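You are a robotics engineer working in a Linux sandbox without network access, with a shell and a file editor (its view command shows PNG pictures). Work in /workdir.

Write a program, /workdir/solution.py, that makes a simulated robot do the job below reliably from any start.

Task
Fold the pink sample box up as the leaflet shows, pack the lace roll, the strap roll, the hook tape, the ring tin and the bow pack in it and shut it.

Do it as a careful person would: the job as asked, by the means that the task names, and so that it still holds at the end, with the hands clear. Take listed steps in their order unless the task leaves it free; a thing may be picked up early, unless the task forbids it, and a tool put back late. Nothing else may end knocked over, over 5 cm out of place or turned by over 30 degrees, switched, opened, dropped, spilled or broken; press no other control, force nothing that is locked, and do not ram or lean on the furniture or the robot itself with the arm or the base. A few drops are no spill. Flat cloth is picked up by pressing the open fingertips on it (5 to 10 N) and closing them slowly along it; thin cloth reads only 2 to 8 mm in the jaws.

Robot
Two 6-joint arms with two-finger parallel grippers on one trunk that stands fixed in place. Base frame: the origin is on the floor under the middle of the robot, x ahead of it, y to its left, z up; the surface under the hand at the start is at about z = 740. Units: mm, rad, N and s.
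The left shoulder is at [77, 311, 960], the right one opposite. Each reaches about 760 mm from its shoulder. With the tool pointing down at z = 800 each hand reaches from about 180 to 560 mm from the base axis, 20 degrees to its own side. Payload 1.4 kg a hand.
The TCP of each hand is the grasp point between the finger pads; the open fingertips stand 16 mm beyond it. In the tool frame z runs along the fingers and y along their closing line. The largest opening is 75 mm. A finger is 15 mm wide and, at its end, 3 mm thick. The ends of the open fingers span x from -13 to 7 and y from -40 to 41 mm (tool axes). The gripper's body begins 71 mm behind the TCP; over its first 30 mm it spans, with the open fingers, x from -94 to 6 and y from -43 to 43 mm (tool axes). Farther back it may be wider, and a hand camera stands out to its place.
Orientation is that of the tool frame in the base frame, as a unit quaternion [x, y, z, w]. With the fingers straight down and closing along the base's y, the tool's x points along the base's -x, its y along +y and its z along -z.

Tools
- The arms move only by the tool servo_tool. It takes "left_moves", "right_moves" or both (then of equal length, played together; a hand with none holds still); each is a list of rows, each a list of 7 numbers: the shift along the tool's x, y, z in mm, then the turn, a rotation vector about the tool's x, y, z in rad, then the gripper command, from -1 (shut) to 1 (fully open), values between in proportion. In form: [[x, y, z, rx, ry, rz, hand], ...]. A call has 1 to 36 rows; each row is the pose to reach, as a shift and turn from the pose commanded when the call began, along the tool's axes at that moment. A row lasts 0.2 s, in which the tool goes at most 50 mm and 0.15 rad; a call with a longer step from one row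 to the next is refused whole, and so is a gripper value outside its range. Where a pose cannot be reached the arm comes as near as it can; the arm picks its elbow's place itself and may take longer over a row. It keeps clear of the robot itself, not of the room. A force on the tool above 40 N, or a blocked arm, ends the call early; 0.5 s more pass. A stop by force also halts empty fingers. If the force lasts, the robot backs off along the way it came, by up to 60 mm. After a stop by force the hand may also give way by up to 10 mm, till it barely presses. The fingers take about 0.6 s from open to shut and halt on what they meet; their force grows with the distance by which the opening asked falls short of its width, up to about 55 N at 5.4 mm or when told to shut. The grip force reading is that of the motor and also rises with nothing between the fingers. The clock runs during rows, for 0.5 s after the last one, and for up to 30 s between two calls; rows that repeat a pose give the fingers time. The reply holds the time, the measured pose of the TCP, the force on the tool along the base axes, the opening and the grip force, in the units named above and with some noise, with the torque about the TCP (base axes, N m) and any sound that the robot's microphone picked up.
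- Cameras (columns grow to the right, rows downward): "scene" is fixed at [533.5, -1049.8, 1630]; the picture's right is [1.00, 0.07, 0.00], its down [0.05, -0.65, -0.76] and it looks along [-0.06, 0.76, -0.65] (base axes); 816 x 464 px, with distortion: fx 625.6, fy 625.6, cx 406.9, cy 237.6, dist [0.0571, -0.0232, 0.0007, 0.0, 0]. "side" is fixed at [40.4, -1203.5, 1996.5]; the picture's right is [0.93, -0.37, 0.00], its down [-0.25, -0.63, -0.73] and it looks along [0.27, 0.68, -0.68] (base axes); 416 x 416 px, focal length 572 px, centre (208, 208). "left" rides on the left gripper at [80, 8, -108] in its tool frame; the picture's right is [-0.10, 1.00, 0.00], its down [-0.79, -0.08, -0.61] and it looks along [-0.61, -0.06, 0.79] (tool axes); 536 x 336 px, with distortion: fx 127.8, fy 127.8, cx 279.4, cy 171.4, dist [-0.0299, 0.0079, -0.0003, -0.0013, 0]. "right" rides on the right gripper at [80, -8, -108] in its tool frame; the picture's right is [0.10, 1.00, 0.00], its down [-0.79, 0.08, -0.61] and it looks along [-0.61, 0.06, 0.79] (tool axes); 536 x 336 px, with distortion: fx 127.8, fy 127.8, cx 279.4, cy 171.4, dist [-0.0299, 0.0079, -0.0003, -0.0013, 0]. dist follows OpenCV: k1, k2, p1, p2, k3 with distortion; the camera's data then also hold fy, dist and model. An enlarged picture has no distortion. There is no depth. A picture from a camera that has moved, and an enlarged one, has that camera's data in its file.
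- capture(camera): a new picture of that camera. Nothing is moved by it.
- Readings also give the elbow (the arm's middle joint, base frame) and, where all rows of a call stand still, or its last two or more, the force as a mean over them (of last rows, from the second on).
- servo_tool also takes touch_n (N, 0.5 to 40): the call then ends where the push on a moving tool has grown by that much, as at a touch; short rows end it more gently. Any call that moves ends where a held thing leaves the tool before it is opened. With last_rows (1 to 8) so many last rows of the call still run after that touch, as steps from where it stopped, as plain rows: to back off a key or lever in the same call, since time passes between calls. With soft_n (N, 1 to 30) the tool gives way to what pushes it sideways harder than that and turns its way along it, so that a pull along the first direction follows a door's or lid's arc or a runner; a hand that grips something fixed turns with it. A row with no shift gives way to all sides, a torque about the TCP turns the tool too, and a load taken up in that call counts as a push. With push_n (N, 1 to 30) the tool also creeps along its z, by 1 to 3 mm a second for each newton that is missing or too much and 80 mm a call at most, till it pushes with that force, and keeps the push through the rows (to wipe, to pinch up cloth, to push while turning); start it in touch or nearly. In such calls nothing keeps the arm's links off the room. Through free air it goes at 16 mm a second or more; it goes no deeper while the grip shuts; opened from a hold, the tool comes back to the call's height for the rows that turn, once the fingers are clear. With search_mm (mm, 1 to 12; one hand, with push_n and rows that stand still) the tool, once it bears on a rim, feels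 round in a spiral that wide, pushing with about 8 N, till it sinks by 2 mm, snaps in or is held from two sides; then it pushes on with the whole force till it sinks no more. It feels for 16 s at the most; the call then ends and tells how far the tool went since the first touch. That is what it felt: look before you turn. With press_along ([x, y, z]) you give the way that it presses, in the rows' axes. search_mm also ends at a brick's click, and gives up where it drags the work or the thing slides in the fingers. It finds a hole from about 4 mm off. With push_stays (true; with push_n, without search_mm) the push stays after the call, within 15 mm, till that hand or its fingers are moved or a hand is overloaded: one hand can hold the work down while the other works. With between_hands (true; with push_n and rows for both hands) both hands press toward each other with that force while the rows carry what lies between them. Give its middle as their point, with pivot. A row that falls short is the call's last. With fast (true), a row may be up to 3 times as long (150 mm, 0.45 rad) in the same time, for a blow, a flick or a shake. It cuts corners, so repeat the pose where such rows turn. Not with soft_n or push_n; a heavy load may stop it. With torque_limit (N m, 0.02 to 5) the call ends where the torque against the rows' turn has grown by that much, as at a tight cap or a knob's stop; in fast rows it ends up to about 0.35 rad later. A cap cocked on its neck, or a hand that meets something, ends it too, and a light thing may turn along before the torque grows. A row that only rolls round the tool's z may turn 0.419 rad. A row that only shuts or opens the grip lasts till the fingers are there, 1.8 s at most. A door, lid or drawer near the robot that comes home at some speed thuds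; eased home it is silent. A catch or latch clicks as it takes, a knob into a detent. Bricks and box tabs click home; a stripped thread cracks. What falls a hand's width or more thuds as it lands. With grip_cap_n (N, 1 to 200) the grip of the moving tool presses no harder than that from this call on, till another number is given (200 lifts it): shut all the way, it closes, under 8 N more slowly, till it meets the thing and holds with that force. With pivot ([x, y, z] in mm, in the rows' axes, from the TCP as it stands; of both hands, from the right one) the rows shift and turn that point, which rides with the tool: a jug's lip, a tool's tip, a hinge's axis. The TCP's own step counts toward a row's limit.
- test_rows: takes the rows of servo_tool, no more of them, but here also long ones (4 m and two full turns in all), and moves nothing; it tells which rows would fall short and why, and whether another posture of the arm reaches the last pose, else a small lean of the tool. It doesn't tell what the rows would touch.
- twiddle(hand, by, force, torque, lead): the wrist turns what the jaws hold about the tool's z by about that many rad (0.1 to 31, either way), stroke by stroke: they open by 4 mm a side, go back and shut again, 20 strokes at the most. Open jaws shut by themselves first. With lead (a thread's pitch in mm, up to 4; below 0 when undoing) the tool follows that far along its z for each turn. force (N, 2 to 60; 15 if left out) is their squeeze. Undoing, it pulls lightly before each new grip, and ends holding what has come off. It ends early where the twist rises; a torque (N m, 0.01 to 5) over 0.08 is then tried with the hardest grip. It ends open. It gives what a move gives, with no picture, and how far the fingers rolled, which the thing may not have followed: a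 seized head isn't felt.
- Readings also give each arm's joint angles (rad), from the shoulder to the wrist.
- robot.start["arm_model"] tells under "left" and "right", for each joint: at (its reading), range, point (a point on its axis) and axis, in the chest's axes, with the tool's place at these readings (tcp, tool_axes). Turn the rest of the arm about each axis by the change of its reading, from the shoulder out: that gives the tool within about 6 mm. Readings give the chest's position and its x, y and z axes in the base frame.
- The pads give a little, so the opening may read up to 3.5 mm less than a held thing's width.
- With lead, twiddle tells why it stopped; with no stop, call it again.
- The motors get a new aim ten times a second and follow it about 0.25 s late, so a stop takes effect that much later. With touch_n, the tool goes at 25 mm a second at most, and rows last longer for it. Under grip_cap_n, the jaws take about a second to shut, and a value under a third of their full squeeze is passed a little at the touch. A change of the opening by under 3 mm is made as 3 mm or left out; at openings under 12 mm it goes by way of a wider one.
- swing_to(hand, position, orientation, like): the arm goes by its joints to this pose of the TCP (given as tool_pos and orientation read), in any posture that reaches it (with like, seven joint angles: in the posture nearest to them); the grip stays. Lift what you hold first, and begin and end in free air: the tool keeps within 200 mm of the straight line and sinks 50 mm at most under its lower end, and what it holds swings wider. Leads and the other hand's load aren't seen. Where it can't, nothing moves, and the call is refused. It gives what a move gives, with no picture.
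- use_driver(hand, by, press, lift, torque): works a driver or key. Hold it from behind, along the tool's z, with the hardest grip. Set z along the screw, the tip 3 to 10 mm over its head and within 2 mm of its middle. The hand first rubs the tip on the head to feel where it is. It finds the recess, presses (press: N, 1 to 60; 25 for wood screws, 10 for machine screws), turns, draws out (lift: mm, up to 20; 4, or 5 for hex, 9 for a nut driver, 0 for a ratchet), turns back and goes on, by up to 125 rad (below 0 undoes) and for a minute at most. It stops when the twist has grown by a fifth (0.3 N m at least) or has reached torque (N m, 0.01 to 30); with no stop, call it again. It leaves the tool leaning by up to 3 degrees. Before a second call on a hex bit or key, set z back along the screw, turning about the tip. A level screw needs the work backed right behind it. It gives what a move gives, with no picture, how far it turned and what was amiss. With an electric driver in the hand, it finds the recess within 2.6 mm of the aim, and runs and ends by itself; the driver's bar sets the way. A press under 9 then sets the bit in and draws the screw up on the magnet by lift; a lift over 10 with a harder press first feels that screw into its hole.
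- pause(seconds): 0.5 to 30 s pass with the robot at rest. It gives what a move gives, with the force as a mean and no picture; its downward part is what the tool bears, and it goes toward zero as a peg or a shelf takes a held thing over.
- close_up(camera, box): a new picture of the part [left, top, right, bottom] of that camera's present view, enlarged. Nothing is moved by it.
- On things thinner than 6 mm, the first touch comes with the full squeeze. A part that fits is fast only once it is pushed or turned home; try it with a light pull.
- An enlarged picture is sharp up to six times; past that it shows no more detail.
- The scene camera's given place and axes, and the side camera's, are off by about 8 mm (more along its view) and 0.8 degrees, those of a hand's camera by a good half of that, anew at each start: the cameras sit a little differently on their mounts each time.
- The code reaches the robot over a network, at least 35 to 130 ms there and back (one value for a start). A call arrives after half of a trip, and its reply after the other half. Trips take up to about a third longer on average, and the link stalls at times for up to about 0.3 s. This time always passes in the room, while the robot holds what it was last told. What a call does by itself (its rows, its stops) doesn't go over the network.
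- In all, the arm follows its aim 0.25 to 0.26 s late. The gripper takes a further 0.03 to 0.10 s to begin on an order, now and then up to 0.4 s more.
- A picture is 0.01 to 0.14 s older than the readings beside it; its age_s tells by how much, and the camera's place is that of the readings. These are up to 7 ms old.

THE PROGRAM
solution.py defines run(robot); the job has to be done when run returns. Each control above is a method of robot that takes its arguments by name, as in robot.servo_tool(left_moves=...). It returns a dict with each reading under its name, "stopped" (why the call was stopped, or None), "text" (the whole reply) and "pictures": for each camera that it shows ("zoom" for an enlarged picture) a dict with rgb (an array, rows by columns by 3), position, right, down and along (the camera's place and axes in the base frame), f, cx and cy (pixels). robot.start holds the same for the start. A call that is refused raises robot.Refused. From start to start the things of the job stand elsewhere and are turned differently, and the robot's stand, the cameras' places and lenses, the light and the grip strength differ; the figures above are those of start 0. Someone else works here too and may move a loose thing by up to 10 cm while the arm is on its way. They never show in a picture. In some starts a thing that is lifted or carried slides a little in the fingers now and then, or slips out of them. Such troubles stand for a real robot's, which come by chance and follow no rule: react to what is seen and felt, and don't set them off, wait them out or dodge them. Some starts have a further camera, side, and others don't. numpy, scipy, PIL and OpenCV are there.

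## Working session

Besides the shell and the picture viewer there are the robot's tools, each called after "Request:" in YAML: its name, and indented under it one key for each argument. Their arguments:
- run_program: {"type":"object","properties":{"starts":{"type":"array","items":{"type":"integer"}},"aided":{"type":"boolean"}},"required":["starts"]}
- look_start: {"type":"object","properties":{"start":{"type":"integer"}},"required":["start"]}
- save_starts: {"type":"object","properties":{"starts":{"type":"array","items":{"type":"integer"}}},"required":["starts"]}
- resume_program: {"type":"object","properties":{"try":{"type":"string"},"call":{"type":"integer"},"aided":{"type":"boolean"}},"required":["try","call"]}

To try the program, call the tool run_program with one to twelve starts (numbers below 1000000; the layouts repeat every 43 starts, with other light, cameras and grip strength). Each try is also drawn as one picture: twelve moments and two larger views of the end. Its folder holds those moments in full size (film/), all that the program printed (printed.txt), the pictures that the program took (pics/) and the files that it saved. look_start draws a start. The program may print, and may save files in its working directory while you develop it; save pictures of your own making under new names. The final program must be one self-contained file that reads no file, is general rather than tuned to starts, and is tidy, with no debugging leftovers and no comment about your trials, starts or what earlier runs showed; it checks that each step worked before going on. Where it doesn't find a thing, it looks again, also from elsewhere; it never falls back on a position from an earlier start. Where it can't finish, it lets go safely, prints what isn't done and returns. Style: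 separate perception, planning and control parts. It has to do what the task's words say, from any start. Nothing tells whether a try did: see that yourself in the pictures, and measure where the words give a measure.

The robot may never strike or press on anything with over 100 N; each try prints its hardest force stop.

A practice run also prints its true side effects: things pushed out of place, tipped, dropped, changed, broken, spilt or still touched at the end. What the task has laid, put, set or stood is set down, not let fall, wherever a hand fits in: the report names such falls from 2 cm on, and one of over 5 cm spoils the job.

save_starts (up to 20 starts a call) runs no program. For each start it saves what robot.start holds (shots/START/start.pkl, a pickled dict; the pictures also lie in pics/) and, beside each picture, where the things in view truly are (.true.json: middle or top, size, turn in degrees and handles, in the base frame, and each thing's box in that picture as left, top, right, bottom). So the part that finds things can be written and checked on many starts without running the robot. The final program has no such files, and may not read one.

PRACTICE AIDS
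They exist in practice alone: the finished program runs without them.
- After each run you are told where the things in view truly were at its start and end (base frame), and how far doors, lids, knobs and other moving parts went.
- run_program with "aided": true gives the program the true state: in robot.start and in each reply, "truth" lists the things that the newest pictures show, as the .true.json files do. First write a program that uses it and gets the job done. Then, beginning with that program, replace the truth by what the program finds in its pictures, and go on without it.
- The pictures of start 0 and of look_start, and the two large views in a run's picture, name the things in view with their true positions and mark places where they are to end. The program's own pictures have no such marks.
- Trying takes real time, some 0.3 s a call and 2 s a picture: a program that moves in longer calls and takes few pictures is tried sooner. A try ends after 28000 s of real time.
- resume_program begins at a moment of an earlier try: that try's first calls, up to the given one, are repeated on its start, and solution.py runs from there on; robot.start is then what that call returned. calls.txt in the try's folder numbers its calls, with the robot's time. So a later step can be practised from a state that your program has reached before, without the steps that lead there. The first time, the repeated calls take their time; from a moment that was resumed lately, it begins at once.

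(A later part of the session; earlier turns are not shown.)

```bash
cd /workdir; cat n/b_model.py
```

```text
# ---------------------------------------------------------------------------
# Models: arm, hand, carton, the things to pack, and the room
# ---------------------------------------------------------------------------

JOINTS = [0, 1, 3, 4, 5, 6]                                  # the six that move, of the seven read
STIFFNESS = np.array([80, 80, 80, 10, 10, 10.0])             # N m per rad
BACKLASH = np.array([2, 5.5, 3, 3, 3.5, 2]) * 1e-3
LINK_FLEX = np.radians([0, 0.05, 0.15, 0.7, 1.1, 0])         # rad per N m that the readings miss
LINK_MASSES = np.triu(np.tile([1.5, 1.0, 0.45, 0.4, 0.7], (6, 1)), -1)      # what each joint bears, kg
TIP = np.array([0, 0, 16.0])


class Kinematics:
    """One arm's chain. The methods take single values or stacks of them."""

    def __init__(self, start, side):
        model, chest = start["arm_model"][side], np.array(start["chest position"])
        self.at = np.array(model["at"])[JOINTS]
        self.range = np.array(model["range"])[JOINTS]
        self.points = np.array(model["point"])[JOINTS] + chest
        self.axes = unit(np.array(model["axis"])[JOINTS])
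        self.spins = np.array([about(a, p, np.pi / 2) - about(a, p, -np.pi / 2) for a, p in zip(self.axes, self.points)]) / 2
        self.tool = pose(Rotation.from_matrix(np.array(model["tool_axes"]).T).as_matrix(), np.array(model["tcp"]) + chest)
        T, p, a = self.chain(np.array([0, 0, 0, 0, np.pi / 2, 0]))
        forearm = p[3] - p[2]
        self.origin, self.shoulder = p[0], p[1] - p[0]
        self.links = length(p[2] - p[1]), np.hypot(forearm[0], forearm[2]), p[4][2] - p[3][2]
        self.crank = np.arctan2(forearm[0], forearm[2])
        self.range[2, 0] = np.arccos(0.97) - self.crank         # the elbow is never quite stretched
        self.wrist = apply(inverse(T), [p[3][0], p[3][1], p[4][2]])
        self.upright = T[:3, :3]
        self.signs = np.sign([a[0][2], a[4][0], a[5][2]])

    def chain(self, q):
        """The tool's pose, and a point on and the direction of each joint's axis."""
        angle = (q - self.at)[..., None, None]
        links = np.eye(4) + np.sin(angle) * self.spins + (1 - np.cos(angle)) * (self.spins @ self.spins)
        for j in range(1, 6):
            links[..., j, :, :] = links[..., j - 1, :, :] @ links[..., j, :, :]
        return links[..., 5, :, :] @ self.tool, carry(links, self.points), carry(links, self.axes) - links[..., :3, 3]

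    def forward(self, q):
        return self.chain(q)[0]

    def solve(self, T):
        """Joint angles for a tool pose, and their margin to the ends of travel (below 0: no reach)."""
        upper, fore, last = self.links
        wx, wy, wz = np.moveaxis(carry(T, self.wrist) - self.origin, -1, 0)
        yaw = np.arctan2(wy, wx)
        rx, ry, rz = np.moveaxis(T[..., :3, :3] @ self.upright.T, (-2, -1), (0, 1))
        ahead, aside = np.cos(yaw) * rx + np.sin(yaw) * ry, np.cos(yaw) * ry - np.sin(yaw) * rx
        pitch = np.arctan2(ahead[2], rz[2]) % (2 * np.pi)
        out = np.hypot(wx, wy) - self.shoulder[0] - last * np.sin(pitch)
        up = wz - self.shoulder[2] - last * np.cos(pitch)
        c = (out ** 2 + up ** 2 - upper ** 2 - fore ** 2) / (2 * upper * fore)
        bend = np.arccos(np.clip(c, -1, 1))
        lift = np.arctan2(out, up) - np.arctan2(fore * np.sin(bend), upper + fore * np.cos(bend))
        elbow = bend - self.crank
        q = np.stack([yaw * self.signs[0], lift, elbow, pitch - lift - elbow,
                      np.pi / 2 + np.arcsin(np.clip(-aside[2], -1, 1)) * self.signs[1],
                      np.arctan2(aside[0], aside[1]) * self.signs[2]], -1)
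        return q, np.minimum(self.margin(q), 4 * (0.97 - c))

    def margin(self, q):
        return np.minimum(q - self.range[:, 0], self.range[:, 1] - q).min(-1)

    def within(self, q, margin=0.015):
        return np.clip(q, self.range[:, 0] + margin, self.range[:, 1] - margin)

    def gravity(self, q):
        """Joint torques from the arm's own weight."""
        T, p, a = self.chain(q)
        centres = np.concatenate([(p[..., 1:3, :] + p[..., 2:4, :]) / 2, p[..., 3:5, :],
                                  carry(T, np.array([-44, 0, -100.0]))[..., None, :]], -2)
        levers = LINK_MASSES @ centres - LINK_MASSES.sum(1)[:, None] * p
        return -9.81e-3 * (a[..., 0] * levers[..., 1] - a[..., 1] * levers[..., 0])

    def balls(self, q, hand):
        """A hand's balls (x, y, z, radius), then those of the wrist and the links, in the base frame."""
        T, p, _ = self.chain(q)
        wrist = carry(T, self.wrist)
        spine = np.concatenate([p[..., 1:4, :], wrist[..., None, :]], -2)
        centres = np.concatenate([carry(T[..., None, :, :], hand[..., :3]), LINK_BALLS[:, :4] @ spine], -2)
        radii = np.r_[hand.reshape(-1, *hand.shape[-2:])[0, :, 3], LINK_BALLS[:, 4]]
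        return np.concatenate([centres, np.broadcast_to(radii[:, None], centres.shape[:-1] + (1,))], -1)


def both_sides(balls):
    return [(x, side * y, z, r) for x, y, z, r in balls for side in (1, -1)]


# Shares of shoulder, elbow, forearm's end and wrist in each ball's centre; its radius.
LINK_BALLS = np.array([(0, 0, 0, 1, 36), (0, 0, 0.5, 0.5, 40)] + [(0, t, 1 - t, 0, 42) for t in (0, 0.2, 0.4, 0.6, 0.8, 1)]
                      + [(t, 1 - t, 0, 0, 48) for t in (0.25, 0.5)])
FINGER_BALLS = np.array(both_sides([(x, 2, z, 2) for z in (14, 2, -12, -28, -46, -66) for x in (4, -5 - 0.74 * (14 - z))]
                                   + [(-20, 2, -46, 2), (1, 7, -28, 6), (0, 11, -46, 9)]))
HAND_CORE = [(-44, 0, -135, 34), (-44, 0, -178, 36), (84, 0, -108, 25), (50, 0, -135, 14), (15, 0, -138, 14)]
BODY_BALLS = np.array(both_sides([(-74, 23, -91, 20), (-44, 23, -91, 20), (-14, 23, -91, 20),
                                  (-70, 44, -118, 20), (-18, 44, -118, 20)]) + HAND_CORE, float)
# The wider envelope by which the robot keeps its hands apart.
GUARD_BALLS = np.array(both_sides([(8, 52, -5, 22), (-20, 45, -50, 16), (-88, 74, -132, 22), (-55, 78, -130, 20),
                                   (-22, 84, -130, 20), (-95, 28, -82, 16), (-20, 30, -92, 18)]) + HAND_CORE, float)


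def hand_balls(width):
    """The fingers, this far open, and the gripper's body as balls in the tool frame."""
    spread = np.r_[np.sign(FINGER_BALLS[:, 1]), np.zeros(len(BODY_BALLS))][:, None] * [0, 0.5, 0, 0]
    return np.vstack([FINGER_BALLS, BODY_BALLS]) + np.asarray(width, float)[..., None, None] * spread


CARD = 2.8
WALL = 47.0         # the height of a standing wall's top over the table


class Panel:
    """A convex piece of the blank, in the flat: its crease lies `at` from the base's middle, along `out`."""

    def __init__(self, parent, out, at, corners):
        self.parent, self.out = parent, np.array(out, float)
        self.crease = self.out * at + Z * CARD / 2
        self.axis = cross(self.out, Z)
        corners = np.array(corners, float)
        if cv2.contourArea(corners.astype(np.float32), True) < 0:
            corners = corners[::-1]
        self.corners = corners
        sides = np.roll(corners, -1, 0) - corners
        self.normals = unit(np.c_[sides[:, 1], -sides[:, 0]])
        self.offsets = np.sum(self.normals * corners, 1)
        reach = corners @ self.out[:2] - at
        self.depth = reach.max()
        self.edge = np.r_[corners[reach > self.depth - 1].mean(0), CARD / 2]      # the middle of its outer edge


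def make_panels():
    """The blank. Its x points to the right side wall and its y from the front strip to the lid."""
    def band(half, near, far, far_half=None):
        far_half = far_half or half
        return [(-half, near), (half, near), (far_half, far), (-far_half, far)]

    def mirrored(sign, corners):
        return [(sign * x, y) for x, y in corners]

    panels = {"base": Panel(None, Y, 0, band(101.5, -81.6, 81.6)),
              "front wall": Panel("base", -Y, 81.6, band(103.3, -81.6, -126.8)),
              "wall top": Panel("front wall", -Y, 126.8, band(98.8, -126.8, -133.3)),
              "inner wall": Panel("wall top", -Y, 133.3, band(98.8, -133.3, -176.5, 95.9)),
              "back wall": Panel("base", Y, 81.6, band(102.5, 81.6, 126.7)),
              "lid": Panel("back wall", Y, 126.7, band(98, 126.7, 279.6)),
              "lid flap": Panel("lid", Y, 279.6, band(92.4, 279.6, 316.3, 80.6))}
    for name, s in (("right", 1), ("left", -1)):
        panels[name + " side"] = Panel("base", s * X, 101.5, mirrored(
            s, [(101.5, -78.5), (146.5, -78.5), (146.5, 78.5), (101.5, 78.5)]))
        panels[name + " front ear"] = Panel(name + " side", -Y, 78.3, mirrored(
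            s, [(104.3, -78.5), (104.3, -137.1), (134.5, -137.1), (144.6, -116.9), (144.6, -78.5)]))
        panels[name + " back ear"] = Panel(name + " side", Y, 78.3, mirrored(
            s, [(104.3, 78.5), (144.6, 78.5), (144.6, 110.4), (134.6, 130.5), (104.3, 130.5)]))
        panels[name + " lid wing"] = Panel("lid", s * X, 97, mirrored(
            s, [(98, 132), (111, 138.1), (119.9, 148), (127.2, 159.6), (134.1, 173.4), (134.2, 258.5), (98, 272.8)]))
    return panels


PANELS = make_panels()
NAMES = list(PANELS)
# The panels' outlines as half planes (n, d), the same number for each.
OUTLINES = np.array([np.resize(np.c_[p.normals, p.offsets], (7, 3)) for p in PANELS.values()])


def outside(points):
    """How far points (..., panel, point, 2) lie outside their panels' outlines."""
    return np.max(OUTLINES[..., :2] @ np.swapaxes(points, -1, -2) - OUTLINES[..., 2:], -2)


@functools.lru_cache(512)
def folded_frames(angles):
    frames = []
    for panel, angle in zip(PANELS.values(), angles):
        parent = np.eye(4) if panel.parent is None else frames[NAMES.index(panel.parent)]
        frames.append(parent @ about(panel.axis, panel.crease, angle * DEG))
    return np.array(frames)


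class Carton:
    """Where the box lies and how far each crease is folded."""

    def __init__(self, place, folds=None):
        self.place = place
        self.folds = {name: 0.0 for name in PANELS}
        self.folds.update(folds or {})

    def folded(self, folds):
        return Carton(self.place, {**self.folds, **folds})

    def placed(self, place):
        return Carton(place, self.folds)

    def frames(self):
        """For each panel, the pose that takes its flat coordinates to the base frame."""
        return self.place @ folded_frames(tuple(self.folds.values()))

    def frame(self, name):
        return self.frames[NAMES.index(name)]

    def corners(self, name):
        corners = PANELS[name].corners
        return apply(self.frame(name), np.c_[corners, np.full(len(corners), CARD / 2)])


def card_gaps(frames, balls):
    """Distances (..., panel, ball) from balls to the panels."""
    local = (balls[..., None, :, :3] - frames[..., None, :3, 3]) @ frames[..., :3, :3]
    return np.hypot(np.maximum(outside(local[..., :2]), 0), local[..., 2] - CARD / 2) - balls[..., None, :, 3] - CARD / 2


class Thing:
    """Something to pack: a drum or a block that stands on the table."""

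    def __init__(self, name, size, is_round):
        self.name, self.size, self.is_round = name, np.array(size, float), is_round
        self.height = self.size[2]
        self.radius = self.size[0] / 2 if is_round else length(self.size[:2]) / 2
        self.place = None           # the middle of its underside
        self.seen = self.packed = False

    def corners(self, place=None):
        """Points whose convex hull it is."""
        turns = np.arange(0, 360, 15)
        outline = np.c_[cosd(turns), sind(turns)] if self.is_round else np.array([(1, 1), (-1, 1), (-1, -1), (1, -1)])
        points = [(*point, z) for z in (0, self.height) for point in outline * self.size[:2] / 2]
        return apply(self.place if place is None else place, points)

    def gaps(self, balls, place=None):
        local = np.abs(apply(inverse(self.place if place is None else place), balls[..., :3]) - Z * self.height / 2)
        if self.is_round:
            beside = np.maximum(length(local[..., :2]) - self.radius, 0)
        else:
            beside = length(np.maximum(local[..., :2] - self.size[:2] / 2, 0))
        return np.hypot(beside, np.maximum(local[..., 2] - self.height / 2, 0)) - balls[..., 3]


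class Room:
    """The table, the leaflet that leans on its stand at the back, and the things to pack."""

    LEAFLET_LEAN = 0.2

    def __init__(self):
        self.height = 740.0
        # Until they have been seen, the bounds of the free space are taken to be tight.
        self.near_edge, self.ends = 0.0, (0.0, 0.0)
        self.leaflet_foot, self.leaflet_span = 560.0, (-400.0, 400.0)
        self.rivals = []            # states, other than the likeliest, in which the box may be standing in the way
        self.things = [Thing("lace roll", (54, 54, 24), True), Thing("strap roll", (52, 52, 18), True),
                       Thing("hook tape", (48, 48, 28), True), Thing("ring tin", (47, 47, 20), True),
                       Thing("bow pack", (60, 40, 22), False)]

    @property
    def loose_things(self):
        return [thing for thing in self.things if not thing.packed]

    def leaflet_gaps(self, balls):
        before = self.leaflet_foot + self.LEAFLET_LEAN * (balls[..., 2] - self.height) - balls[..., 0]
        beside = np.maximum(self.leaflet_span[0] - balls[..., 1], balls[..., 1] - self.leaflet_span[1])
        return np.maximum(before, beside) - balls[..., 3]

    def has_room_for(self, carton):
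        """Whether the box can be there at all, unlike its likenesses on the leaflet."""
        return carton.place[0, 3] > self.near_edge - 10 and self.leaflet_gaps(np.pad(carton.corners("base"), ((0, 0), (0, 1)))).min() > -30

    def shelf_gaps(self, balls):
        """Past the table's ends there may be furniture."""
        return np.minimum(balls[..., 1] - self.ends[0] + 120, self.ends[1] + 20 - balls[..., 1]) - balls[..., 3]

    def thing_gaps(self, balls, spare=()):
        gaps = [thing.gaps(balls) for thing in self.things if thing.place is not None and thing not in spare]
        return np.min(gaps + [np.full(balls.shape[:-1], np.inf)], 0)
```

```bash
cd /workdir; sed -n 230,462p n/e_moves.py
```

```text
        return [(inset - gap, height, -25, 0, 0, 0, wall, strip) for gap in (20, 8)] + \
            [(step[0] * scale, step[1] * scale, *step[2:]) for step in self.LIFT if step[0] * scale > inset or step[6] > 80]

    @classmethod
    def lack(cls, carton):
        """By how many degrees the wall and its strip fall short of standing by themselves."""
        return 255 - sum(carton.folds[name] for name in cls.PANELS[:3])

    def stages(self, carton):
        if self.lack(carton) < 0:
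            return [Stage(self.aim(carton, (10, height, 0, 14, 0, 20)), carton, self.PANELS) for height in (10, 48)]
        steps = self.from_rest(carton)
        return [Stage(self.aim(carton, step), carton.folded({"front wall": step[6], "wall top": step[7], "inner wall": 0}), self.PANELS)
                for step in steps[1:-2:3] + steps[-1:] + self.CATCH[1:2]]

    @classmethod
    def need(cls, arms, carton):
        arm, helper = roles(arms, carton, -Y)
        holds = Hold.options([helper], list(itertools.product((-20, 0, 20), (20, 35))), 20, (-25, 0, 25))
        return Need(carton, [cls(arm, side, lean, along) for side in (1, -1) for lean in range(-24, 25, 8) for along in (-20, 0, 20)],
                    holds if cls.lack(carton) >= 0 else ())


class WingLift:
    """A standing wing lightly between the fingers, in which it may swivel, carried up along the lid's arc."""

    TOP = 56

    def __init__(self, arm, name, side, lean, follow):
        self.arm, self.follow = arm, follow
        self.grip = Straddle(arm, name, side, lean, 20 * PANELS[name].axis[1])
        self.dislike = abs(lean) / 60 + (1 - follow) / 2

    @staticmethod
    def raised(carton, angle):
        return carton.folded({"back wall": 0.75 * angle, "lid": 0.25 * angle})

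    def aim(self, carton, angle, ask=None):
        flat = self.raised(carton, 0)
        clasp = self.grip.clasp(flat, carton.folds[self.grip.name], 15)
        T = self.raised(carton, angle).frame("lid")
        tool = T @ inverse(flat.frame("lid")) @ clasp.tool
        swivel = about(carton.place[:3, 0], apply(tool, [0, 0, 6]), -(1 - self.follow) * angle * DEG)
        return Aim(swivel @ tool, ask, T[:3, 2] * min(1.5, angle / 25))

    def stages(self, carton):
        return [Stage(self.aim(carton, a), self.raised(carton, a), (self.grip.name,), 20) for a in (0, self.TOP / 2, self.TOP)]

    @classmethod
    def need(cls, arms, carton):
        arm, helper = roles(arms, carton, Y)
        return Need(carton, [cls(arm, name, side, lean, follow) for name in ("right lid wing", "left lid wing") for side in (1, -1)
                             for lean in (-20, -10, 0, 10, 20) for follow in (0.2, 0.5, 0.8)],
                    Hold.options([helper], list(itertools.product((-30, 0, 30), (10, 40))), 12, (-20, 0, 20)))


class Chock:
    """One fingertip pressed on the table and the other one against a wall, so that the box cannot slide that way."""

    TILT, WIDTH = -40, 36

    def __init__(self, grip, facing=None):
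        """The hand is turned as for one grip, and stands in line with another at the opposite wall."""
        self.arm, self.grip, self.along = grip.arm, grip, -facing.along if facing else 0

    def aim(self, carton, height=0, pressing=False):
        crease, out = crease_of(carton, self.grip.name, self.along)
        axes = self.grip.axes(out, self.TILT)
        tip = [5 * np.clip(-10 * axes[2, 0], -1, 1), (self.WIDTH / 2 + 3) * self.grip.side, 16]
        away = (self.WIDTH + 6) * cosd(self.TILT) + min(1.3 * height, 30)
        return aim_tip(axes, crease + out * away + Z * (height - CARD / 2), self.WIDTH, -Z * 14 * pressing, tip)


class LidPush:
    """Fingertips under the lid's front corner, then on its outer face ever nearer to the hinge."""

    # back wall's fold, lid's fold, the tip's distance from the hinge (0: under the corner), tilt, push, extra push down
    RAISE = [(10, 2, 0, -30, 0.3, 0), (23, 6, 0, -30, 0.8, 0), (35, 8, 0, -30, 1, 0), (48, 11, 131, -30, 1.3, 0),
             (65, 12, 122, -30, 1.5, 0.3), (80, 12, 92, -30, 2, 1), (90, 13, 62, -30, 3, 1.5), (90, 22, 48, -28, 4, 1.5)]
    SHUT = [(90, lid, 52, -30, 4, 0) for lid in (20, 31, 42, 52, 60)]
    BEAR = (90, 63, 50, -30, 3.5, 5)            # the rear fingertip comes to bear on the hinge
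    RESTS = [{"back wall": wall, "lid": lid} for wall in (45, 58, 70, 30, 15) for lid in (8, 30, 52, 72)]

    def __init__(self, arm, side, lean, along, shutting):
        self.arm, self.grip = arm, Straddle(arm, "back wall", side, lean, along)
        self.steps, self.width = (self.RAISE[:-1], Chock.WIDTH) if shutting else (self.RAISE, 0)
        self.dislike = abs(lean) / 60 + abs(along) / 100

    @staticmethod
    def state(carton, step):
        return carton.folded({"back wall": step[0], "lid": step[1]})

    def aim(self, carton, step):
        distance, tilt, push, down = step[2:]
        T, out, lid = self.state(carton, step).frame("lid"), carton.place[:3, 1], PANELS["lid"]
        point = apply(T, [self.grip.along, lid.crease[1] + (distance or lid.depth), 0])
        if not distance:
            point = point + 22 * (out * sind(tilt) - Z * cosd(tilt))
        tip = [0, -(self.width / 2 + 3) * self.grip.side, 16]
        return aim_tip(self.grip.axes(out, tilt), point, self.width, push * T[:3, 2] - down * Z, tip)

    def from_rest(self, carton):
        """The steps from where the lid rests now."""
        wall, lid = carton.folds["back wall"], carton.folds["lid"]
        distance = np.interp(wall + lid, *zip(*[(step[0] + step[1], step[2]) for step in self.RAISE if step[2]]))
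        first = (wall, lid, distance * (wall + lid > 60), -30, 0, 0)
        return [first] + [step for step in self.steps if step[0] + step[1] > wall + lid + 8]

    def stages(self, carton):
        steps, touch = self.from_rest(carton), ("lid", "lid flap", "back wall")
        stages = [Stage(self.aim(carton, step), self.state(carton, step), touch) for step in steps[::-2] + steps[:1]]
        if self.width:
            aims = self.aim(carton, self.BEAR), Chock(self.grip).aim(carton, 0, True)
            stages += [Stage(aim, self.state(carton, self.BEAR), touch) for aim in aims]
        return stages

    @classmethod
    def need(cls, arms, carton, shutting):
        arm, helper = roles(arms, carton, Y)
        variants = list(itertools.product((1, -1), range(-24, 25, 8), (-1, 0, 1)))
        helpers = [Tuck(helper, side, lean, 30 * along) for side, lean, along in variants] if shutting else \
            Hold.options([helper], list(itertools.product((-20, 0, 20), (-20, 0))), 16, (-25, 0, 25))
        return Need(carton, [cls(arm, side, lean, 25 * along, shutting) for side, lean, along in variants], helpers)


class Tuck:
    """A hand that first chocks the box in front, then takes the lid's corner: a fingertip on the lid, one on the flap."""

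    INSET = 28          # of the fingertip on the lid, from the flap's crease
    # the lid's fold, the flap's, the outer fingertip's distance from the crease, push down, push inward
    LEAD = [(67, 96, 26, 1, 1.6), (67, 129, 26, 0.8, 3.2), (72, 129, 26, 0.8, 3.2), (78, 124, 25, 0.8, 3)]
    # the lid's fold, tilt, opening, push down
    PRESS = [(82, -20, 27, 2), (83, -14, 42, 2.5), (85, -14, 60, 3), (88, -16, 60, 3.5), (90, -16, 60, 5)]

    def __init__(self, arm, side, lean, along):
        self.arm, self.grip = arm, Straddle(arm, "front wall", side, lean, along)
        self.dislike = self.grip.dislike + abs(along) / 100

    def point(self, carton, name, beyond, lid, flap=0):
        """A point of the outer face of the lid or its flap, so far beyond the crease between them."""
        T = carton.folded({"back wall": 90, "lid": lid, "lid flap": flap}).frame(name)
        return apply(T, [-self.grip.along, PANELS["lid flap"].crease[1] + beyond, 0])

    def on_lid(self, carton, lid, tilt, width, down=0, inward=0):
        grip, way = self.grip, carton.place[:3, 1]
        axes = grip.axes(-way, tilt)
        tip = np.array([5 * np.clip(-10 * axes[2, 0], -1, 1), -grip.side * width / 2, 16])
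        return aim_tip(axes, self.point(carton, "lid", -self.INSET, lid), width, inward * way - down * Z, tip)

    def pinch(self, carton, lid, flap, reach):
        """The tilt and the opening with which the outer fingertip lies on the flap."""
        span = self.point(carton, "lid flap", reach, lid, flap) - self.point(carton, "lid", -self.INSET, lid)
        return np.arcsin(span[2] / length(span)) / DEG, length(span)

    def corner(self, carton, step):
        return self.on_lid(carton, step[0], *self.pinch(carton, *step[:3]), *step[3:])

    def stages(self, carton):
        aims = [Chock(self.grip).aim(carton, 0, True), self.on_lid(carton, 60, -10, 70), self.corner(carton, self.LEAD[-1]),
                self.on_lid(carton, *self.PRESS[-1])]
        return [Stage(aim, state, NAMES) for aim, state in zip(aims, [carton] + [LidPush.state(carton, (90, lid)) for lid in (60, 78, 90)])]


class Grasp:
    """The fingers round a thing that stands at some place: to pick it up there, or to set it down."""

    LEANS = -50, -43, -35, -24, -12, 0, 12, 24, 36

    def __init__(self, arm, thing, place, turn, lean, play):
        self.arm, self.thing, self.place, self.turn, self.lean = arm, thing, place, turn, lean
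        self.span = thing.size[int(turn % 180 == 0)]
        self.width = min(75, self.span + play)
        self.kind = arm, lean, self.span        # what has to stay the same while the thing is held
        self.dislike = abs(lean) / 80 + 0.5 * (self.span > 56) + 0.3 * (10 < play < 20)

    def aim(self, height=0, ask=None, place=None):
        place = self.place if place is None else place
        axes = place[:3, :3] @ frame(-Z, x=heading(self.turn * DEG)) @ rot(self.lean * DEG * Y)
        return aim_tip(axes, place[:3, 3] + Z * (10.5 + 6 * abs(sind(self.lean)) + height), ask, tip=np.array([-1, 0, 9]))

    def stages(self, carton):
        return [Stage(self.aim(height), carton, ("base",), self.width) for height in (0, 14, 55)]

    @classmethod
    def need(cls, hands, carton, thing, place, plays):
        """`hands` are pairs of an arm and a lean."""
        return Need(carton, [cls(arm, thing, place, turn, lean, play) for arm, lean in hands
                             for turn in range(0, 360, 20 if thing.is_round else 90) for play in plays])


def lies_inside(carton, thing):
    """Whether a thing is in the box and leaves room for the lid's wings and flap."""
    x, y = apply(inverse(carton.place), thing.corners()).T[:2]
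    return np.abs(x).max() < 93 and -66 < y.min() and y.max() < 79


def lies_apart(place, things):
    """Whether a thing at this place cannot be lying on a packed one."""
    return all(length(other.place[:2, 3] - place[:2, 3]) > 40 for other in things if other.packed)


def slots(carton, thing, things):
    """Free places in the box, each with its dislike: the middle for the smallest thing, the corners for the others."""
    def free(spots):
        places = [(carton.place @ level(x, y + 2, CARD, yaw), dislike + yaw / 4) for x, y, dislike in spots
                  for yaw in ([0] if thing.is_round else [0, np.pi / 2])]
        return [(place, dislike) for place, dislike in places if lies_apart(place, things)
                and all(other.gaps(np.pad(thing.corners(place), ((0, 0), (0, 1)))).min() > 4 for other in things if other.packed)]

    smallest = thing.radius == min(other.radius for other in things)
    return free([(x, y, 1.0 * smallest) for x in (-55, 55) for y in (-33, 33)] + [(0, 0, 1.5 * (not smallest))]) or \
        free([(x, y, 1 - np.hypot(x, y) / 70) for x in range(-60, 61, 10) for y in range(-36, 37, 9)])[::-1]


def stretch(arm, spots):
    """How far, in units of dislike, some spots lie beyond the easy reach of an upright hand."""
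    return np.maximum(0, length(spots[..., :2] - arm.kin.origin[:2]) - 430) / 100


def free_spots(planner, thing, sweep, taker=None):
    """Places on the table for a thing, each with its dislike: out of the box's way, and near the arm that is to take it."""
    room = planner.room
    spots = plane_grid(np.arange(max(room.near_edge + 50, 240), 650, 30), np.arange(room.ends[0] + 55, room.ends[1] - 60, 30),
                       room.height).reshape(-1, 3)
    balls = np.c_[spots, np.full(len(spots), thing.radius)]
    berth = planner.berth(spots, thing.radius, sweep)
    free = (berth > 0) & (room.thing_gaps(balls, [thing]) > 32) & (room.leaflet_gaps(balls) > 70)
    stretches = [stretch(arm, spots) for arm in planner.arms]
    dislikes = length(spots - thing.place[:3, 3]) / 400 + np.maximum(0, 70 - berth) / 60 + np.min(stretches, 0)
    if taker is not None:
        dislikes = stretch(taker, spots) * 2 + stretch(planner.other(taker), spots) + np.maximum(0, 30 - berth) / 60
    return [(level(*spots[i], yaw), dislikes[i]) for i in np.flatnonzero(free)[np.argsort(dislikes[free])[:8]]
            for yaw in ([0] if thing.is_round else np.arange(4) * np.pi / 4)]
```

```bash
cd /workdir; cat n/d_control.py; sed -n 1,130p n/f_skills.py
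```

```text
# ---------------------------------------------------------------------------
# Control: soft arms brought to true poses, with set forces
# ---------------------------------------------------------------------------

SMALL_TURNS = Rotation.from_rotvec(sorted(itertools.product(np.linspace(-0.3, 0.3, 17), repeat=3), key=np.linalg.norm)[:2500]).as_matrix()


class Aim:
    """A true tool pose; the force that the point `tip` is to exert there; the opening to ask for."""

    def __init__(self, tool, width=None, force=None, tip=TIP):
        self.tool, self.width, self.tip = tool, width, np.asarray(tip, float)
        self.force = np.zeros(3) if force is None else force


def aim_tip(axes, point, width=None, force=None, tip=TIP):
    return Aim(pose(axes, point - axes @ tip), width, force, tip)


def shifted_aim(aim, shift):
    return Aim(shifted(aim.tool, shift), aim.width, None, aim.tip)


class Arm:
    def __init__(self, side, start):
        self.side, self.sign = side, 1 if side == "left" else -1
        self.kin = Kinematics(start, side)
        self.mount, self.offsets, self.flex = np.eye(4), np.zeros(6), LINK_FLEX.copy()
        self.eye, self.cast = np.eye(4), np.zeros(2)        # its camera's misplacement and colour cast
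        self.bias = np.zeros(6)
        self.read(start)
        self.resync()
        self.opening, self.adrift = min(75.0, self.width), False

    def read(self, reply):
        key = self.side + "_"
        if key + "tool_pos" in reply:
            self.reading = pose(Rotation.from_quat(reply[key + "orientation"]).as_matrix(), reply[key + "tool_pos"])
            self.q = self.kin.solve(self.reading)[0]
            self.force = np.array(reply.get(key + "mean force", reply[key + "ft_force"]))
            self.width, self.squeeze = reply[key + "width"], reply[key + "finger_force"]

    def resync(self):
        """Take the measured pose for the commanded one, as the robot does (to within some mm) at a stop."""
        self.commanded, self.wanted, self.passed = self.reading.copy(), self.q.copy(), self.q.copy()
        self.load, self.play = np.zeros(6), np.zeros(6)
        self.aim = Aim(self.true())

    def pose_at(self, q, load=0):
        """Where the tool truly is at these joint readings."""
        return self.mount @ self.kin.forward(q + self.offsets + self.flex * (self.kin.gravity(q) - load))

    def true(self):
        return self.pose_at(self.q, self.load)

    def tip(self):
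        """Where the point that was aimed last truly is."""
        return apply(self.true(), self.aim.tip)

    def is_astray(self):
        """Whether the tool is farther from its commanded pose than soft joints account for."""
        miss = inverse(self.commanded) @ self.reading
        return length(miss[:3, 3]) + 150 * length(rotvec(miss[:3, :3])) > 18

    def joints(self, tool):
        """The joint readings at which the tool truly has this pose, and their margin."""
        q, margin = self.kin.solve(inverse(self.mount) @ tool)
        q = q - self.offsets
        q = q - self.flex * self.kin.gravity(q)
        return q, np.minimum(margin, self.kin.margin(q))

    def nearest(self, aim):
        """The joints for an aim. At the end of the arm's reach the tool is turned about its tip, as little as will do."""
        q, margin = self.joints(aim.tool)
        if margin > 0.015:
            return q
        tools = np.tile(aim.tool, (len(SMALL_TURNS), 1, 1))
        tools[:, :3, :3] = SMALL_TURNS @ aim.tool[:3, :3]
        tools[:, :3, 3] = apply(aim.tool, aim.tip) - tools[:, :3, :3] @ aim.tip
        q, margin = self.joints(tools)
        if margin.max() <= 0.015:
            raise Trouble("the %s arm does not reach so far" % self.side)
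        return q[np.argmax(margin > 0.015)]

    def pushing(self, q, tip, force):
        """The joints to command so that the tip exerts a force at these joints, and the torques of that force."""
        T, points, axes = self.kin.chain(q)
        torques = np.sum(np.cross(axes, carry(T, tip)[..., None, :] - points) * force[..., None, :], -1) / 1000
        return q + torques * (1 / STIFFNESS + self.flex), torques

    def row(self, q, opening):
        """The row for these joints, led through the backlash, and the pose that it commands."""
        self.play = np.clip(self.play + 2 * (q - self.passed), -BACKLASH, BACKLASH)
        self.passed = q
        T = self.kin.forward(q + self.play)
        step = inverse(self.commanded) @ T
        return [*map(float, step[:3, 3]), *map(float, rotvec(step[:3, :3])), float(np.clip(opening / 37.5 - 1, -1, 1))], T


class Rig:
    """Both arms of the robot."""

    def __init__(self, robot):
        self.robot = robot
        self.arms = Arm("left", robot.start), Arm("right", robot.start)
        self.clicks, self.restless = 0, False

    def other(self, arm):
        return self.arms[arm is self.arms[0]]

    def call(self, name, **arguments):
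        reply, before = getattr(self.robot, name)(**arguments), np.array([arm.q for arm in self.arms])
        for arm in self.arms:
            arm.read(reply)
        self.restless = np.abs([arm.q for arm in self.arms] - before).max() > 0.008
        self.clicks += sum(line.count("click") for line in reply["text"].splitlines() if line.startswith("heard"))
        return reply

    def move(self, paths, step=30, turn=0.12, hold=0, swing=False, **options):
        """Lead arms through aims, straight or (swing) by their joints."""
        step, turn = min(step, 38), min(turn, 0.125)
        tracks = {arm: [(arm.wanted, arm.opening)] for arm in paths}
        for aims in zip(*paths.values()):
            legs = {}
            for arm, aim in zip(paths, aims):
                start, opening = tracks[arm][-1]
                end = start
                if aim.tool is not None:
                    arm.goal = arm.nearest(aim)
                    end, arm.load = arm.pushing(arm.goal, aim.tip, aim.force)
                    end, arm.aim = arm.kin.within(end + arm.bias, 0.008), aim
                legs[arm] = start, end, opening if aim.width is None else aim.width
            count = max(self.rows_needed(arm, *legs[arm][:2], step, turn, swing) for arm in paths)
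            for arm, (start, end, opening) in legs.items():
                tracks[arm] += [(q, opening) for q in self.leg(arm, start, end, count, swing)]
        tracks = {arm: track[1:] + track[-1:] * hold for arm, track in tracks.items()}
        for first in range(0, len(next(iter(tracks.values()))), 36):
            rows = {arm: [arm.row(*point) for point in track[first:first + 36]] for arm, track in tracks.items()}
            reply = self.call("servo_tool", **{arm.side + "_moves": [r[0] for r in rows[arm]] for arm in paths}, **options)
            for arm in paths:
                arm.commanded = rows[arm][-1][1]
                arm.wanted, arm.opening = tracks[arm][first + len(rows[arm]) - 1]
            if reply["stopped"] or "out of reach" in reply["text"]:
                reason = reply["stopped"] or "out of reach"
                for arm in paths:
                    arm.adrift = True
                    if reply["stopped"]:
                        arm.resync()
                raise (Slip if "left the tool" in reason else Trouble)("a move fell short: " + reason)

    @staticmethod
    def leg(arm, start, end, count, swing):
        shares = np.arange(1, count) / count
        if swing:
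            return [start + t * (end - start) for t in shares] + [end]
        A, B = arm.kin.forward(start), arm.kin.forward(end)
        return [arm.kin.within(arm.kin.solve(between(A, B, t))[0], 0.006) for t in shares] + [end]

    def rows_needed(self, arm, start, end, step, turn, swing):
        probes = 6 if swing else 1
        poses = [arm.kin.forward(q) for q in [start] + self.leg(arm, start, end, probes, swing)]
        strides = [inverse(A) @ B for A, B in zip(poses, poses[1:])]
        need = max(max(length(D[:3, 3]) / step, length(rotvec(D[:3, :3])) / turn) for D in strides)
        return max(1, int(np.ceil(need * probes)))

    def anchor(self, arm):
        """In free air: agree with the robot on the commanded pose, which it drops at a stop or when something leaves the fingers."""
        if arm.is_astray():
            self.come_to_rest()
        if arm.adrift or arm.is_astray():
            arm.adrift, target = False, arm.reading.copy()
            try:
                self.call("swing_to", hand=arm.side, position=target[:3, 3].tolist(), like=np.insert(arm.q, 2, 0).tolist(),
                          orientation=Rotation.from_matrix(target[:3, :3]).as_quat().tolist())
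            except self.robot.Refused:
                target = arm.reading.copy()
            arm.resync()
            arm.commanded = target

    def settle(self, arm, tolerance=0.8):
        """In free air, or against something that yields: trim the command until the tool rests on its aim."""
        for _ in range(3):
            miss = inverse(arm.aim.tool) @ arm.true()
            if length(miss[:3, 3]) + 50 * length(rotvec(miss[:3, :3])) < tolerance:
                return
            arm.bias = np.clip(arm.bias + 0.7 * (arm.goal - arm.q), -0.04, 0.04)
            self.move({arm: [Aim(arm.aim.tool, None, arm.aim.force, arm.aim.tip)]}, hold=2)

    def knead(self, arm, aims, **options):
        """A move in which the card may come off a finger, which the robot takes for a loss and stops at."""
        for _ in range(3):
            with contextlib.suppress(Slip):
                return self.move({arm: aims}, **options)
            aims = aims[-1:]

    def grip(self, arm, width, hold=0, **options):
        self.move({arm: [Aim(None, width)]}, hold=hold, **options)

    def shift(self, arm, vector, **options):
        """Take the force off the tool, then move it without turning."""
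        shares = (0, 1) if arm.aim.force.any() else (1,)
        self.move({arm: [Aim(shifted(arm.aim.tool, share * vector), tip=arm.aim.tip) for share in shares]}, **options)

    def unload(self, arm):
        """Take the force off a tool, wherever it has got to."""
        arm.bias[:] = 0
        self.move({arm: [Aim(arm.true(), tip=arm.aim.tip)]}, step=14, hold=1)

    def wait(self, seconds):
        self.call("pause", seconds=seconds)

    def come_to_rest(self):
        for _ in range(4):
            if self.restless:
                self.wait(0.6)



# ---------------------------------------------------------------------------
# Control: the skills, each a planned move carried out under the eyes
# ---------------------------------------------------------------------------

def displacement(first, second):
    """How far the box's corners lie apart at two places."""
    return length(Carton(first).corners("base") - Carton(second).corners("base")).max()


class Skills:
    def __init__(self, rig, eyes, planner):
        self.rig, self.eyes, self.planner, self.room = rig, eyes, planner, eyes.room
        self.squeeze = 15           # on a flat panel's edge: enough to lift it, too little to make the standing finger skid
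        self.flap_is_in = False

    @property
    def carton(self):
        return self.eyes.carton or Carton(level(430, 60, self.room.height, 0))

    # -- getting about and looking --

    def rise(self, arm, height=85):
        self.rig.shift(arm, 12 * Z, step=18)
        self.rig.move({arm: [Aim(arm.pose_at(self.planner.raised(arm, arm.aim.tool, height)))]})

    def travel(self, arm, aim, load=None):
        """Up and across, to over an aim. An empty hand takes the aim's opening first."""
        rig = self.rig
        way, cost = self.planner.route(arm, aim, self.carton, load)
        if cost > 3 * UNFIT:
            raise Trouble("no clear way for the %s arm" % arm.side)
        arm.bias[:] = 0
        if np.abs(way[0] - arm.q).max() > 0.03:
            rig.move({arm: [Aim(arm.pose_at(way[0]))]}, hold=2 * arm.adrift)
        if load is None:
            rig.anchor(arm)
            across = [Aim(None, aim.width)] * 2 + [Aim(arm.pose_at(q)) for q in way[1:]]
            rig.move({arm: across}, step=38, swing=True, hold=1, grip_cap_n=200)
        else:
            rig.move({arm: [Aim(arm.pose_at(q)) for q in way[1:]]}, step=28, swing=True, hold=1)

    def go(self, arm, tool):
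        if length(arm.aim.tool[:3, 3] - tool[:3, 3]) > 20 or length(rotvec(arm.aim.tool[:3, :3].T @ tool[:3, :3])) > 0.1:
            self.travel(arm, Aim(tool, 75))
            if length(arm.aim.tool[:3, 3] - tool[:3, 3]) > 20:
                self.rig.move({arm: [Aim(tool)]}, hold=1)

    def park(self, arm):
        self.go(arm, parking(arm))

    def look(self, arm, drift=3):
        """Bring the belief about the box up to date, from where the hand is."""
        eyes = self.eyes
        if not (eyes.track(eyes.shoot(arm, edge_points(self.carton)), drift) or eyes.track(eyes.shoot(arm), 3 * drift)):
            raise Trouble("the box is not as expected")
        return self.carton

    def inspect(self, arm, names, elsewhere=False):
        """Go where some panels and the rest of the box show well, and measure the folds afresh."""
        self.park(self.rig.other(arm))
        self.go(arm, self.planner.inspection_pose(self.eyes.cameras[arm], self.carton, names, elsewhere))
        self.eyes.doubt_folds()
        return self.look(arm, 6)

    def approach(self, arm, aim_for, tolerance=1.5):
        """Go over a pose that is tied to the box, make sure that the box is still there, and go down to it."""
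        before = self.carton
        self.travel(arm, aim_for(before))
        carton = self.look(arm)
        if displacement(before.place, carton.place) > 22:
            raise Trouble("the box has been moved")
        aim = aim_for(carton)
        self.rig.move({arm: [Aim(shifted(aim.tool, Z * (arm.aim.tool[2, 3] - aim.tool[2, 3]) * 0.9), aim.width), aim]}, step=25, hold=1)
        self.rig.settle(arm, tolerance)
        return carton

    def hold_down(self, hold):
        self.park(self.rig.other(hold.arm))
        carton = self.approach(hold.arm, lambda carton: hold.aim(carton, 8), 2)
        self.rig.move({hold.arm: [hold.aim(carton), hold.aim(carton, 0, True)]}, step=10, hold=1)
        return carton

    def let_go(self):
        """Take both hands off the card."""
        for action in (self.rig.unload, lambda arm: self.rig.grip(arm, min(75, arm.width + 22), hold=2), self.rise):
            for arm in self.rig.arms:
                with contextlib.suppress(Trouble):
                    action(arm)

    # -- folding with one hand --

    def lift_off(self, grip, stand, tilt):
        """Open the jaws over a standing finger, then take the hand up."""
        rig, arm = self.rig, grip.arm
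        rig.move({arm: [stand(tilt, 75, ask=75)] * 3}, step=8)
        rig.move({arm: [stand(tilt, 75, 0), stand(tilt - 4, 75, 0, height=8), stand(0, 75, 0, height=32)]}, step=22, turn=0.1, hold=1)
        rig.anchor(arm)

    def stroke(self, grip, dip, squeeze, peak):
        """Pinch a panel's edge, tilt the hand about the standing finger and let the jaws close, up to this fold at most.

        Gives "skidded" if the standing finger gave way, "reached" if the fold got to the peak, else None.
        """
        rig, arm, carton, press = self.rig, grip.arm, self.carton, grip.press
        rest, outcome = grip.rest(carton), None
        inset, tilt = grip.inset(rest), grip.TILT
        least = grip.opening(inset, peak)

        def stand(tilt, width, press=press, ask=None, height=0):
            return grip.stand(carton, tilt, inset, height, width, press, ask)

        rig.move({arm: [stand(-dip, 75, 0, 75, 6 + dip)]}, step=15, hold=1)
        rig.settle(arm)
        rig.move({arm: [stand(-dip, 75, 0), stand(-dip, 75)]}, step=10, hold=1)
        with contextlib.suppress(Slip):
            rig.move({arm: [stand(-dip, grip.span(rest, 0), ask=least - 1.5)]}, hold=4, grip_cap_n=squeeze * grip.effort)
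            slack = arm.width - grip.span(rest, 0)
            if slack < -12 and rest < 25:
                tilt, outcome = 0, "skidded"
            else:
                rig.move({arm: [stand(t, max(least, grip.span(rest, t) + slack)) for t in np.linspace(0, tilt, 9)]}, step=12, turn=0.08)
                if rest > 14:
                    rig.move({arm: [stand(tilt, arm.width)]}, step=8, hold=5)
                outcome = "reached" if arm.width < least + 2 else None
        self.lift_off(grip, stand, tilt)
        self.eyes.expect([{grip.name: rest + more} for more in (22, 0, 36, 50)], 8)
        self.look(arm, 6)
        return outcome
```

```bash
cd /workdir; awk -F'[/ ]' '$1>=1313 && $1<=1400' runs/096_start19/log.txt | cut -c1-260 | head -70; ls runs/096_start19 runs/096_start19/film; ls runs/096_start19/pics | wc -l
```

```text
1313/2377s  spot 0.45 ring [2.7 0.1] moved [-3.5 -1.5]
1313/2377s == state: shutting the lid
1313/2377s >> shut_lid LidPush(r name=back wall side=-1 lean=16 along=-25) Tuck(l name=front wall side=1 lean=0 along=-30) cost 1.8
1319/2390s  see l  0.99/186/0.00 (452 121 160)  | err [ 1.2  0.5 -0.2] -0.1 wt:-6 iw:+7 rfe:-4 lfe:-8 0.1s
1327/2402s  see r  1.01/90/0.01 (451 122 160)  | err [0.4 1.  0.4] -0.2 wt:-7 iw:+7 rfe:-4 lfe:-8 0.1s
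1348/2434s  see l  0.93/207/0.06 (447 132 163) bw=89 lid=100 | err [-2.6 -2.6  0.1] -0.8 wt:-5 iw:+9 bw:-2 lid:+58 lf:-72 rbe:-5 lbe:-7 2.0s
1398/2526s  see l  0.92/129/0.05 (458 167 162) bw=45 lid=27 rlw=81 | err [ 3.2  0.3 -0.4] 0.0 wt:-7 iw:+8 rfe:-4 lfe:-6 3.4s
1398/2526s == state: shutting the lid
1398/2526s best_place from cost 2.1: stay [] 3s
1398/2526s >> shut_lid LidPush(r name=back wall side=-1 lean=8 along=-25) Tuck(l name=front wall side=1 lean=-16 along=-30) cost 2.4
runs/096_start19:
calls.txt
film
film.png
log.pkl
log.txt
pics
printed.txt
solution.py

runs/096_start19/film:
00_0s.png
01_91s.png
02_149s.png
03_297s.png
04_580s.png
05_799s.png
06_1101s.png
07_1355s.png
08_1854s.png
09_2537s.png
10_2814s.png
11_3166s.png
472
```

```bash
cd /workdir; cat w/sh.py; cat w/o9.py; cat w/snap.py; cat w/peeps.py; cat w/mk.py; ls runs/096_start19/pics | tail -50 | head -30
```

```text
"""sh.py run:start:n ... : overlay of the tracker's result (green) and the fit with true folds (blue)"""
exec(open('/workdir/w/rp.py').read())
LOG['offline']=True; ns['say']=lambda *a:None
ims=[];labels=[];cache={}
for a in sys.argv[1:]:
    run,st,n=map(int,a.split(':'))
    if (run,st) not in cache: cache={(run,st):Replay(run,st)}
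    R=cache[run,st]; i=R.index(n); x=R.shots[i]; v=R.view(i); e=R.eyes; e.track(v,x.get('drift',6)); t=true_carton(); g=e.fit
    f=Fit(v.without(e.room.things),t,np.r_[[2*DEG]*3,[8]*3,[0.3]*len(NAMES)],v.tool[:3,3]).refine()
    ims.append(overlay(v,[g.carton,f.carton],1.4)); labels.append('%s fit %.0f/%.2f/%.2f true %.0f/%.2f/%.2f'%(a,g.score,g.share,g.stray,f.score,f.share,f.stray))
    print(labels[-1], [(short(k),round(g.carton.folds[k]),round(t.folds[k]),int(g.support[j])) for j,k in enumerate(NAMES) if abs(g.carton.folds[k]-t.folds[k])>4])
sheet(ims,2,labels)
import pickle,cv2,sys,glob
sys.path.insert(0,'/workdir/w'); from mont import mont
ims=[];lab=[]
for a in sys.argv[1:]:
    run,st,n=map(int,a.split(':'))
    L=pickle.load(open('/workdir/runs/%03d_start%d/log.pkl'%(run,st),'rb'))
    x=min(L['shots'],key=lambda x:abs(x['n']-n)); ims.append(cv2.imdecode(x['picture']['rgb'],1)[...,::-1].copy()); lab.append('%d:%d:%d'%(run,st,x['n']))
mont(ims,2,'/workdir/w/m.png',1.2,lab)

def snap(tag, half=70, at=(0, -90, 30)):
    """True folds, and a picture from the scene camera."""
    rig = LOG['job'].rig
    cam = LOG.setdefault('scene', None) or rig.call('capture', camera='scene')['pictures']['scene']; LOG['scene'] = cam
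    c = apply(LOG['job'].carton.place, at) - np.array(cam['position'])
    u = cam['cx'] + cam['f'] * (c @ np.array(cam['right'])) / (c @ np.array(cam['along'])); v = cam['cy'] + cam['f'] * (c @ np.array(cam['down'])) / (c @ np.array(cam['along']))
    r = rig.call('close_up', camera='scene', box=[int(u - half), int(v - half * 0.6), int(u + half), int(v + half * 0.6)])
    t = true_carton(); P = inverse(t.place); out = []
    for a in LOG.get('watch', []):
        out += [a.side[0], apply(P @ a.true(), a.aim.tip).round() + [0, 82, 0], 'aim', (apply(P @ a.aim.tool, a.aim.tip).round() + [0, 82, 0])[1:], 'w%.0f/%.0f' % (a.width, a.squeeze), 'F', (P[:3, :3] @ felt(a))[1:]]
    old = LOG.setdefault('snapped', {}); now = {k: round(t.folds[k]) for k in NAMES}; now['box'] = (*t.place[:2, 3].round().astype(int).tolist(), round(yaw_of(t.place) / DEG))
    say(tag, *out, ' '.join('%s=%s' % (short(k), v) for k, v in now.items() if old.get(k, 0) != v)); old.update(now)
def felt(a):
    T, points, axes = a.kin.chain(a.q); J = np.cross(axes, carry(T, a.aim.tip) - points) / 1000
    tau = (a.wanted - a.q) * STIFFNESS; w = np.array([1, 1, 1, 2, 2, 2.0])
    return np.linalg.lstsq(J * w[:, None], tau * w, rcond=None)[0]
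def probe(a, tag=''):
    """The tip by the readings and by the hand's camera against the true carton; the felt force; the true folds."""
    e = LOG['job'].eyes; v = e.shoot(a, edge_points(e.carton)); t = true_carton(); P = inverse(t.place)
    f = Fit(v.without(e.room.things), t, np.r_[[2 * DEG] * 3, [8] * 3, [0.3] * len(NAMES)], v.tool[:3, 3]).refine()
    show = lambda p: (p + [0, 81.6, 0])[1:].round().astype(int)
    old = LOG.setdefault('snapped', {}); now = {k: round(t.folds[k]) for k in NAMES}; now['box'] = (*t.place[:2, 3].round().astype(int).tolist(), round(yaw_of(t.place) / DEG))
    say(tag, 'aim', show(apply(P @ a.aim.tool, a.aim.tip)), 'read', show(apply(P @ a.true(), a.aim.tip)), 'cam', show(apply(inverse(f.carton.place) @ v.tool, a.aim.tip)), 'F', (P[:3, :3] @ felt(a))[1:],
        'w%.0f/%.0f' % (a.width, a.squeeze), ' '.join('%s=%s' % (short(k), v) for k, v in now.items() if old.get(k, 0) != v)); old.update(now)

def peep(a, tag, names):
    """Cheap: some true folds, the tip by the readings, the felt force."""
    LOG['job'].rig.call('close_up', camera=a.side, box=[100, 0, 436, 200])
    t = true_carton(); T = LOG['truth']
    if not t: return
    P = inverse(t.place)
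    say('    ', tag, a.side[0], (apply(P @ a.true(), a.aim.tip) + [0, 81.6, 0]).round(), 'w%.1f/%.0f' % (a.width, a.squeeze),
        ' '.join('%s=%.0f%s' % (short(k), T[k]['now'], '' if k in LOG['fresh'] else '?') for k in names), t.place[:2, 3].round(), round(yaw_of(t.place) / DEG))
@wrap(Skills, 'seat_tabs')
def _(old, self, roll, carton):
    peep(roll.arm, 'rolled', RollOver.PANELS); old(self, roll, carton); peep(roll.arm, 'seated', RollOver.PANELS[:3])
LIDS = 'back wall', 'lid', 'lid flap', 'left lid wing', 'right lid wing'
@wrap(Skills, 'back_up')
def _(old, self, chock, carton):
    peep(self.rig.other(chock.arm), 'over', LIDS); old(self, chock, carton)
@wrap(Skills, 'lead_flap')
def _(old, self, tuck, *a):
    settle = Rig.settle
    def spy(rig, arm, tolerance): settle(rig, arm, tolerance); peep(arm, 'lead', LIDS[:3])
    Rig.settle = spy
    try: r = old(self, tuck, *a)
    finally: Rig.settle = settle
    peep(tuck.arm, 'pressed %s' % r, LIDS); return r
"""mk.py [final] | [extra.py] [run:start:call] : build solution.py"""
import sys,glob,pickle,zlib,base64
parts=''.join(open(f).read() for f in sorted(glob.glob('/workdir/n/*.py')))
if sys.argv[1:]!=['final']:
    parts+=open('/workdir/w/practice.py').read()
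    for a in sys.argv[1:]:
        if ':' in a:
            r,st,n=map(int,a.split(':')); s=pickle.load(open('/workdir/runs/%03d_start%d/log.pkl'%(r,st),'rb'))['states'][n]
            parts+='RESUME.append(%r)\n'%base64.b64encode(zlib.compress(pickle.dumps(s)))
        else: parts+=open(a).read()
open('/workdir/solution.py','w').write(parts)
783_zoom.json
783_zoom.png
796_zoom.json
796_zoom.png
807_zoom.json
807_zoom.png
812_zoom.json
812_zoom.png
815_zoom.json
815_zoom.png
832_zoom.json
832_zoom.png
836_zoom.json
836_zoom.png
848_zoom.json
848_zoom.png
852_zoom.json
852_zoom.png
864_zoom.json
864_zoom.png
876_zoom.json
876_zoom.png
888_zoom.json
888_zoom.png
900_zoom.json
900_zoom.png
905_zoom.json
905_zoom.png
908_zoom.json
908_zoom.png
```

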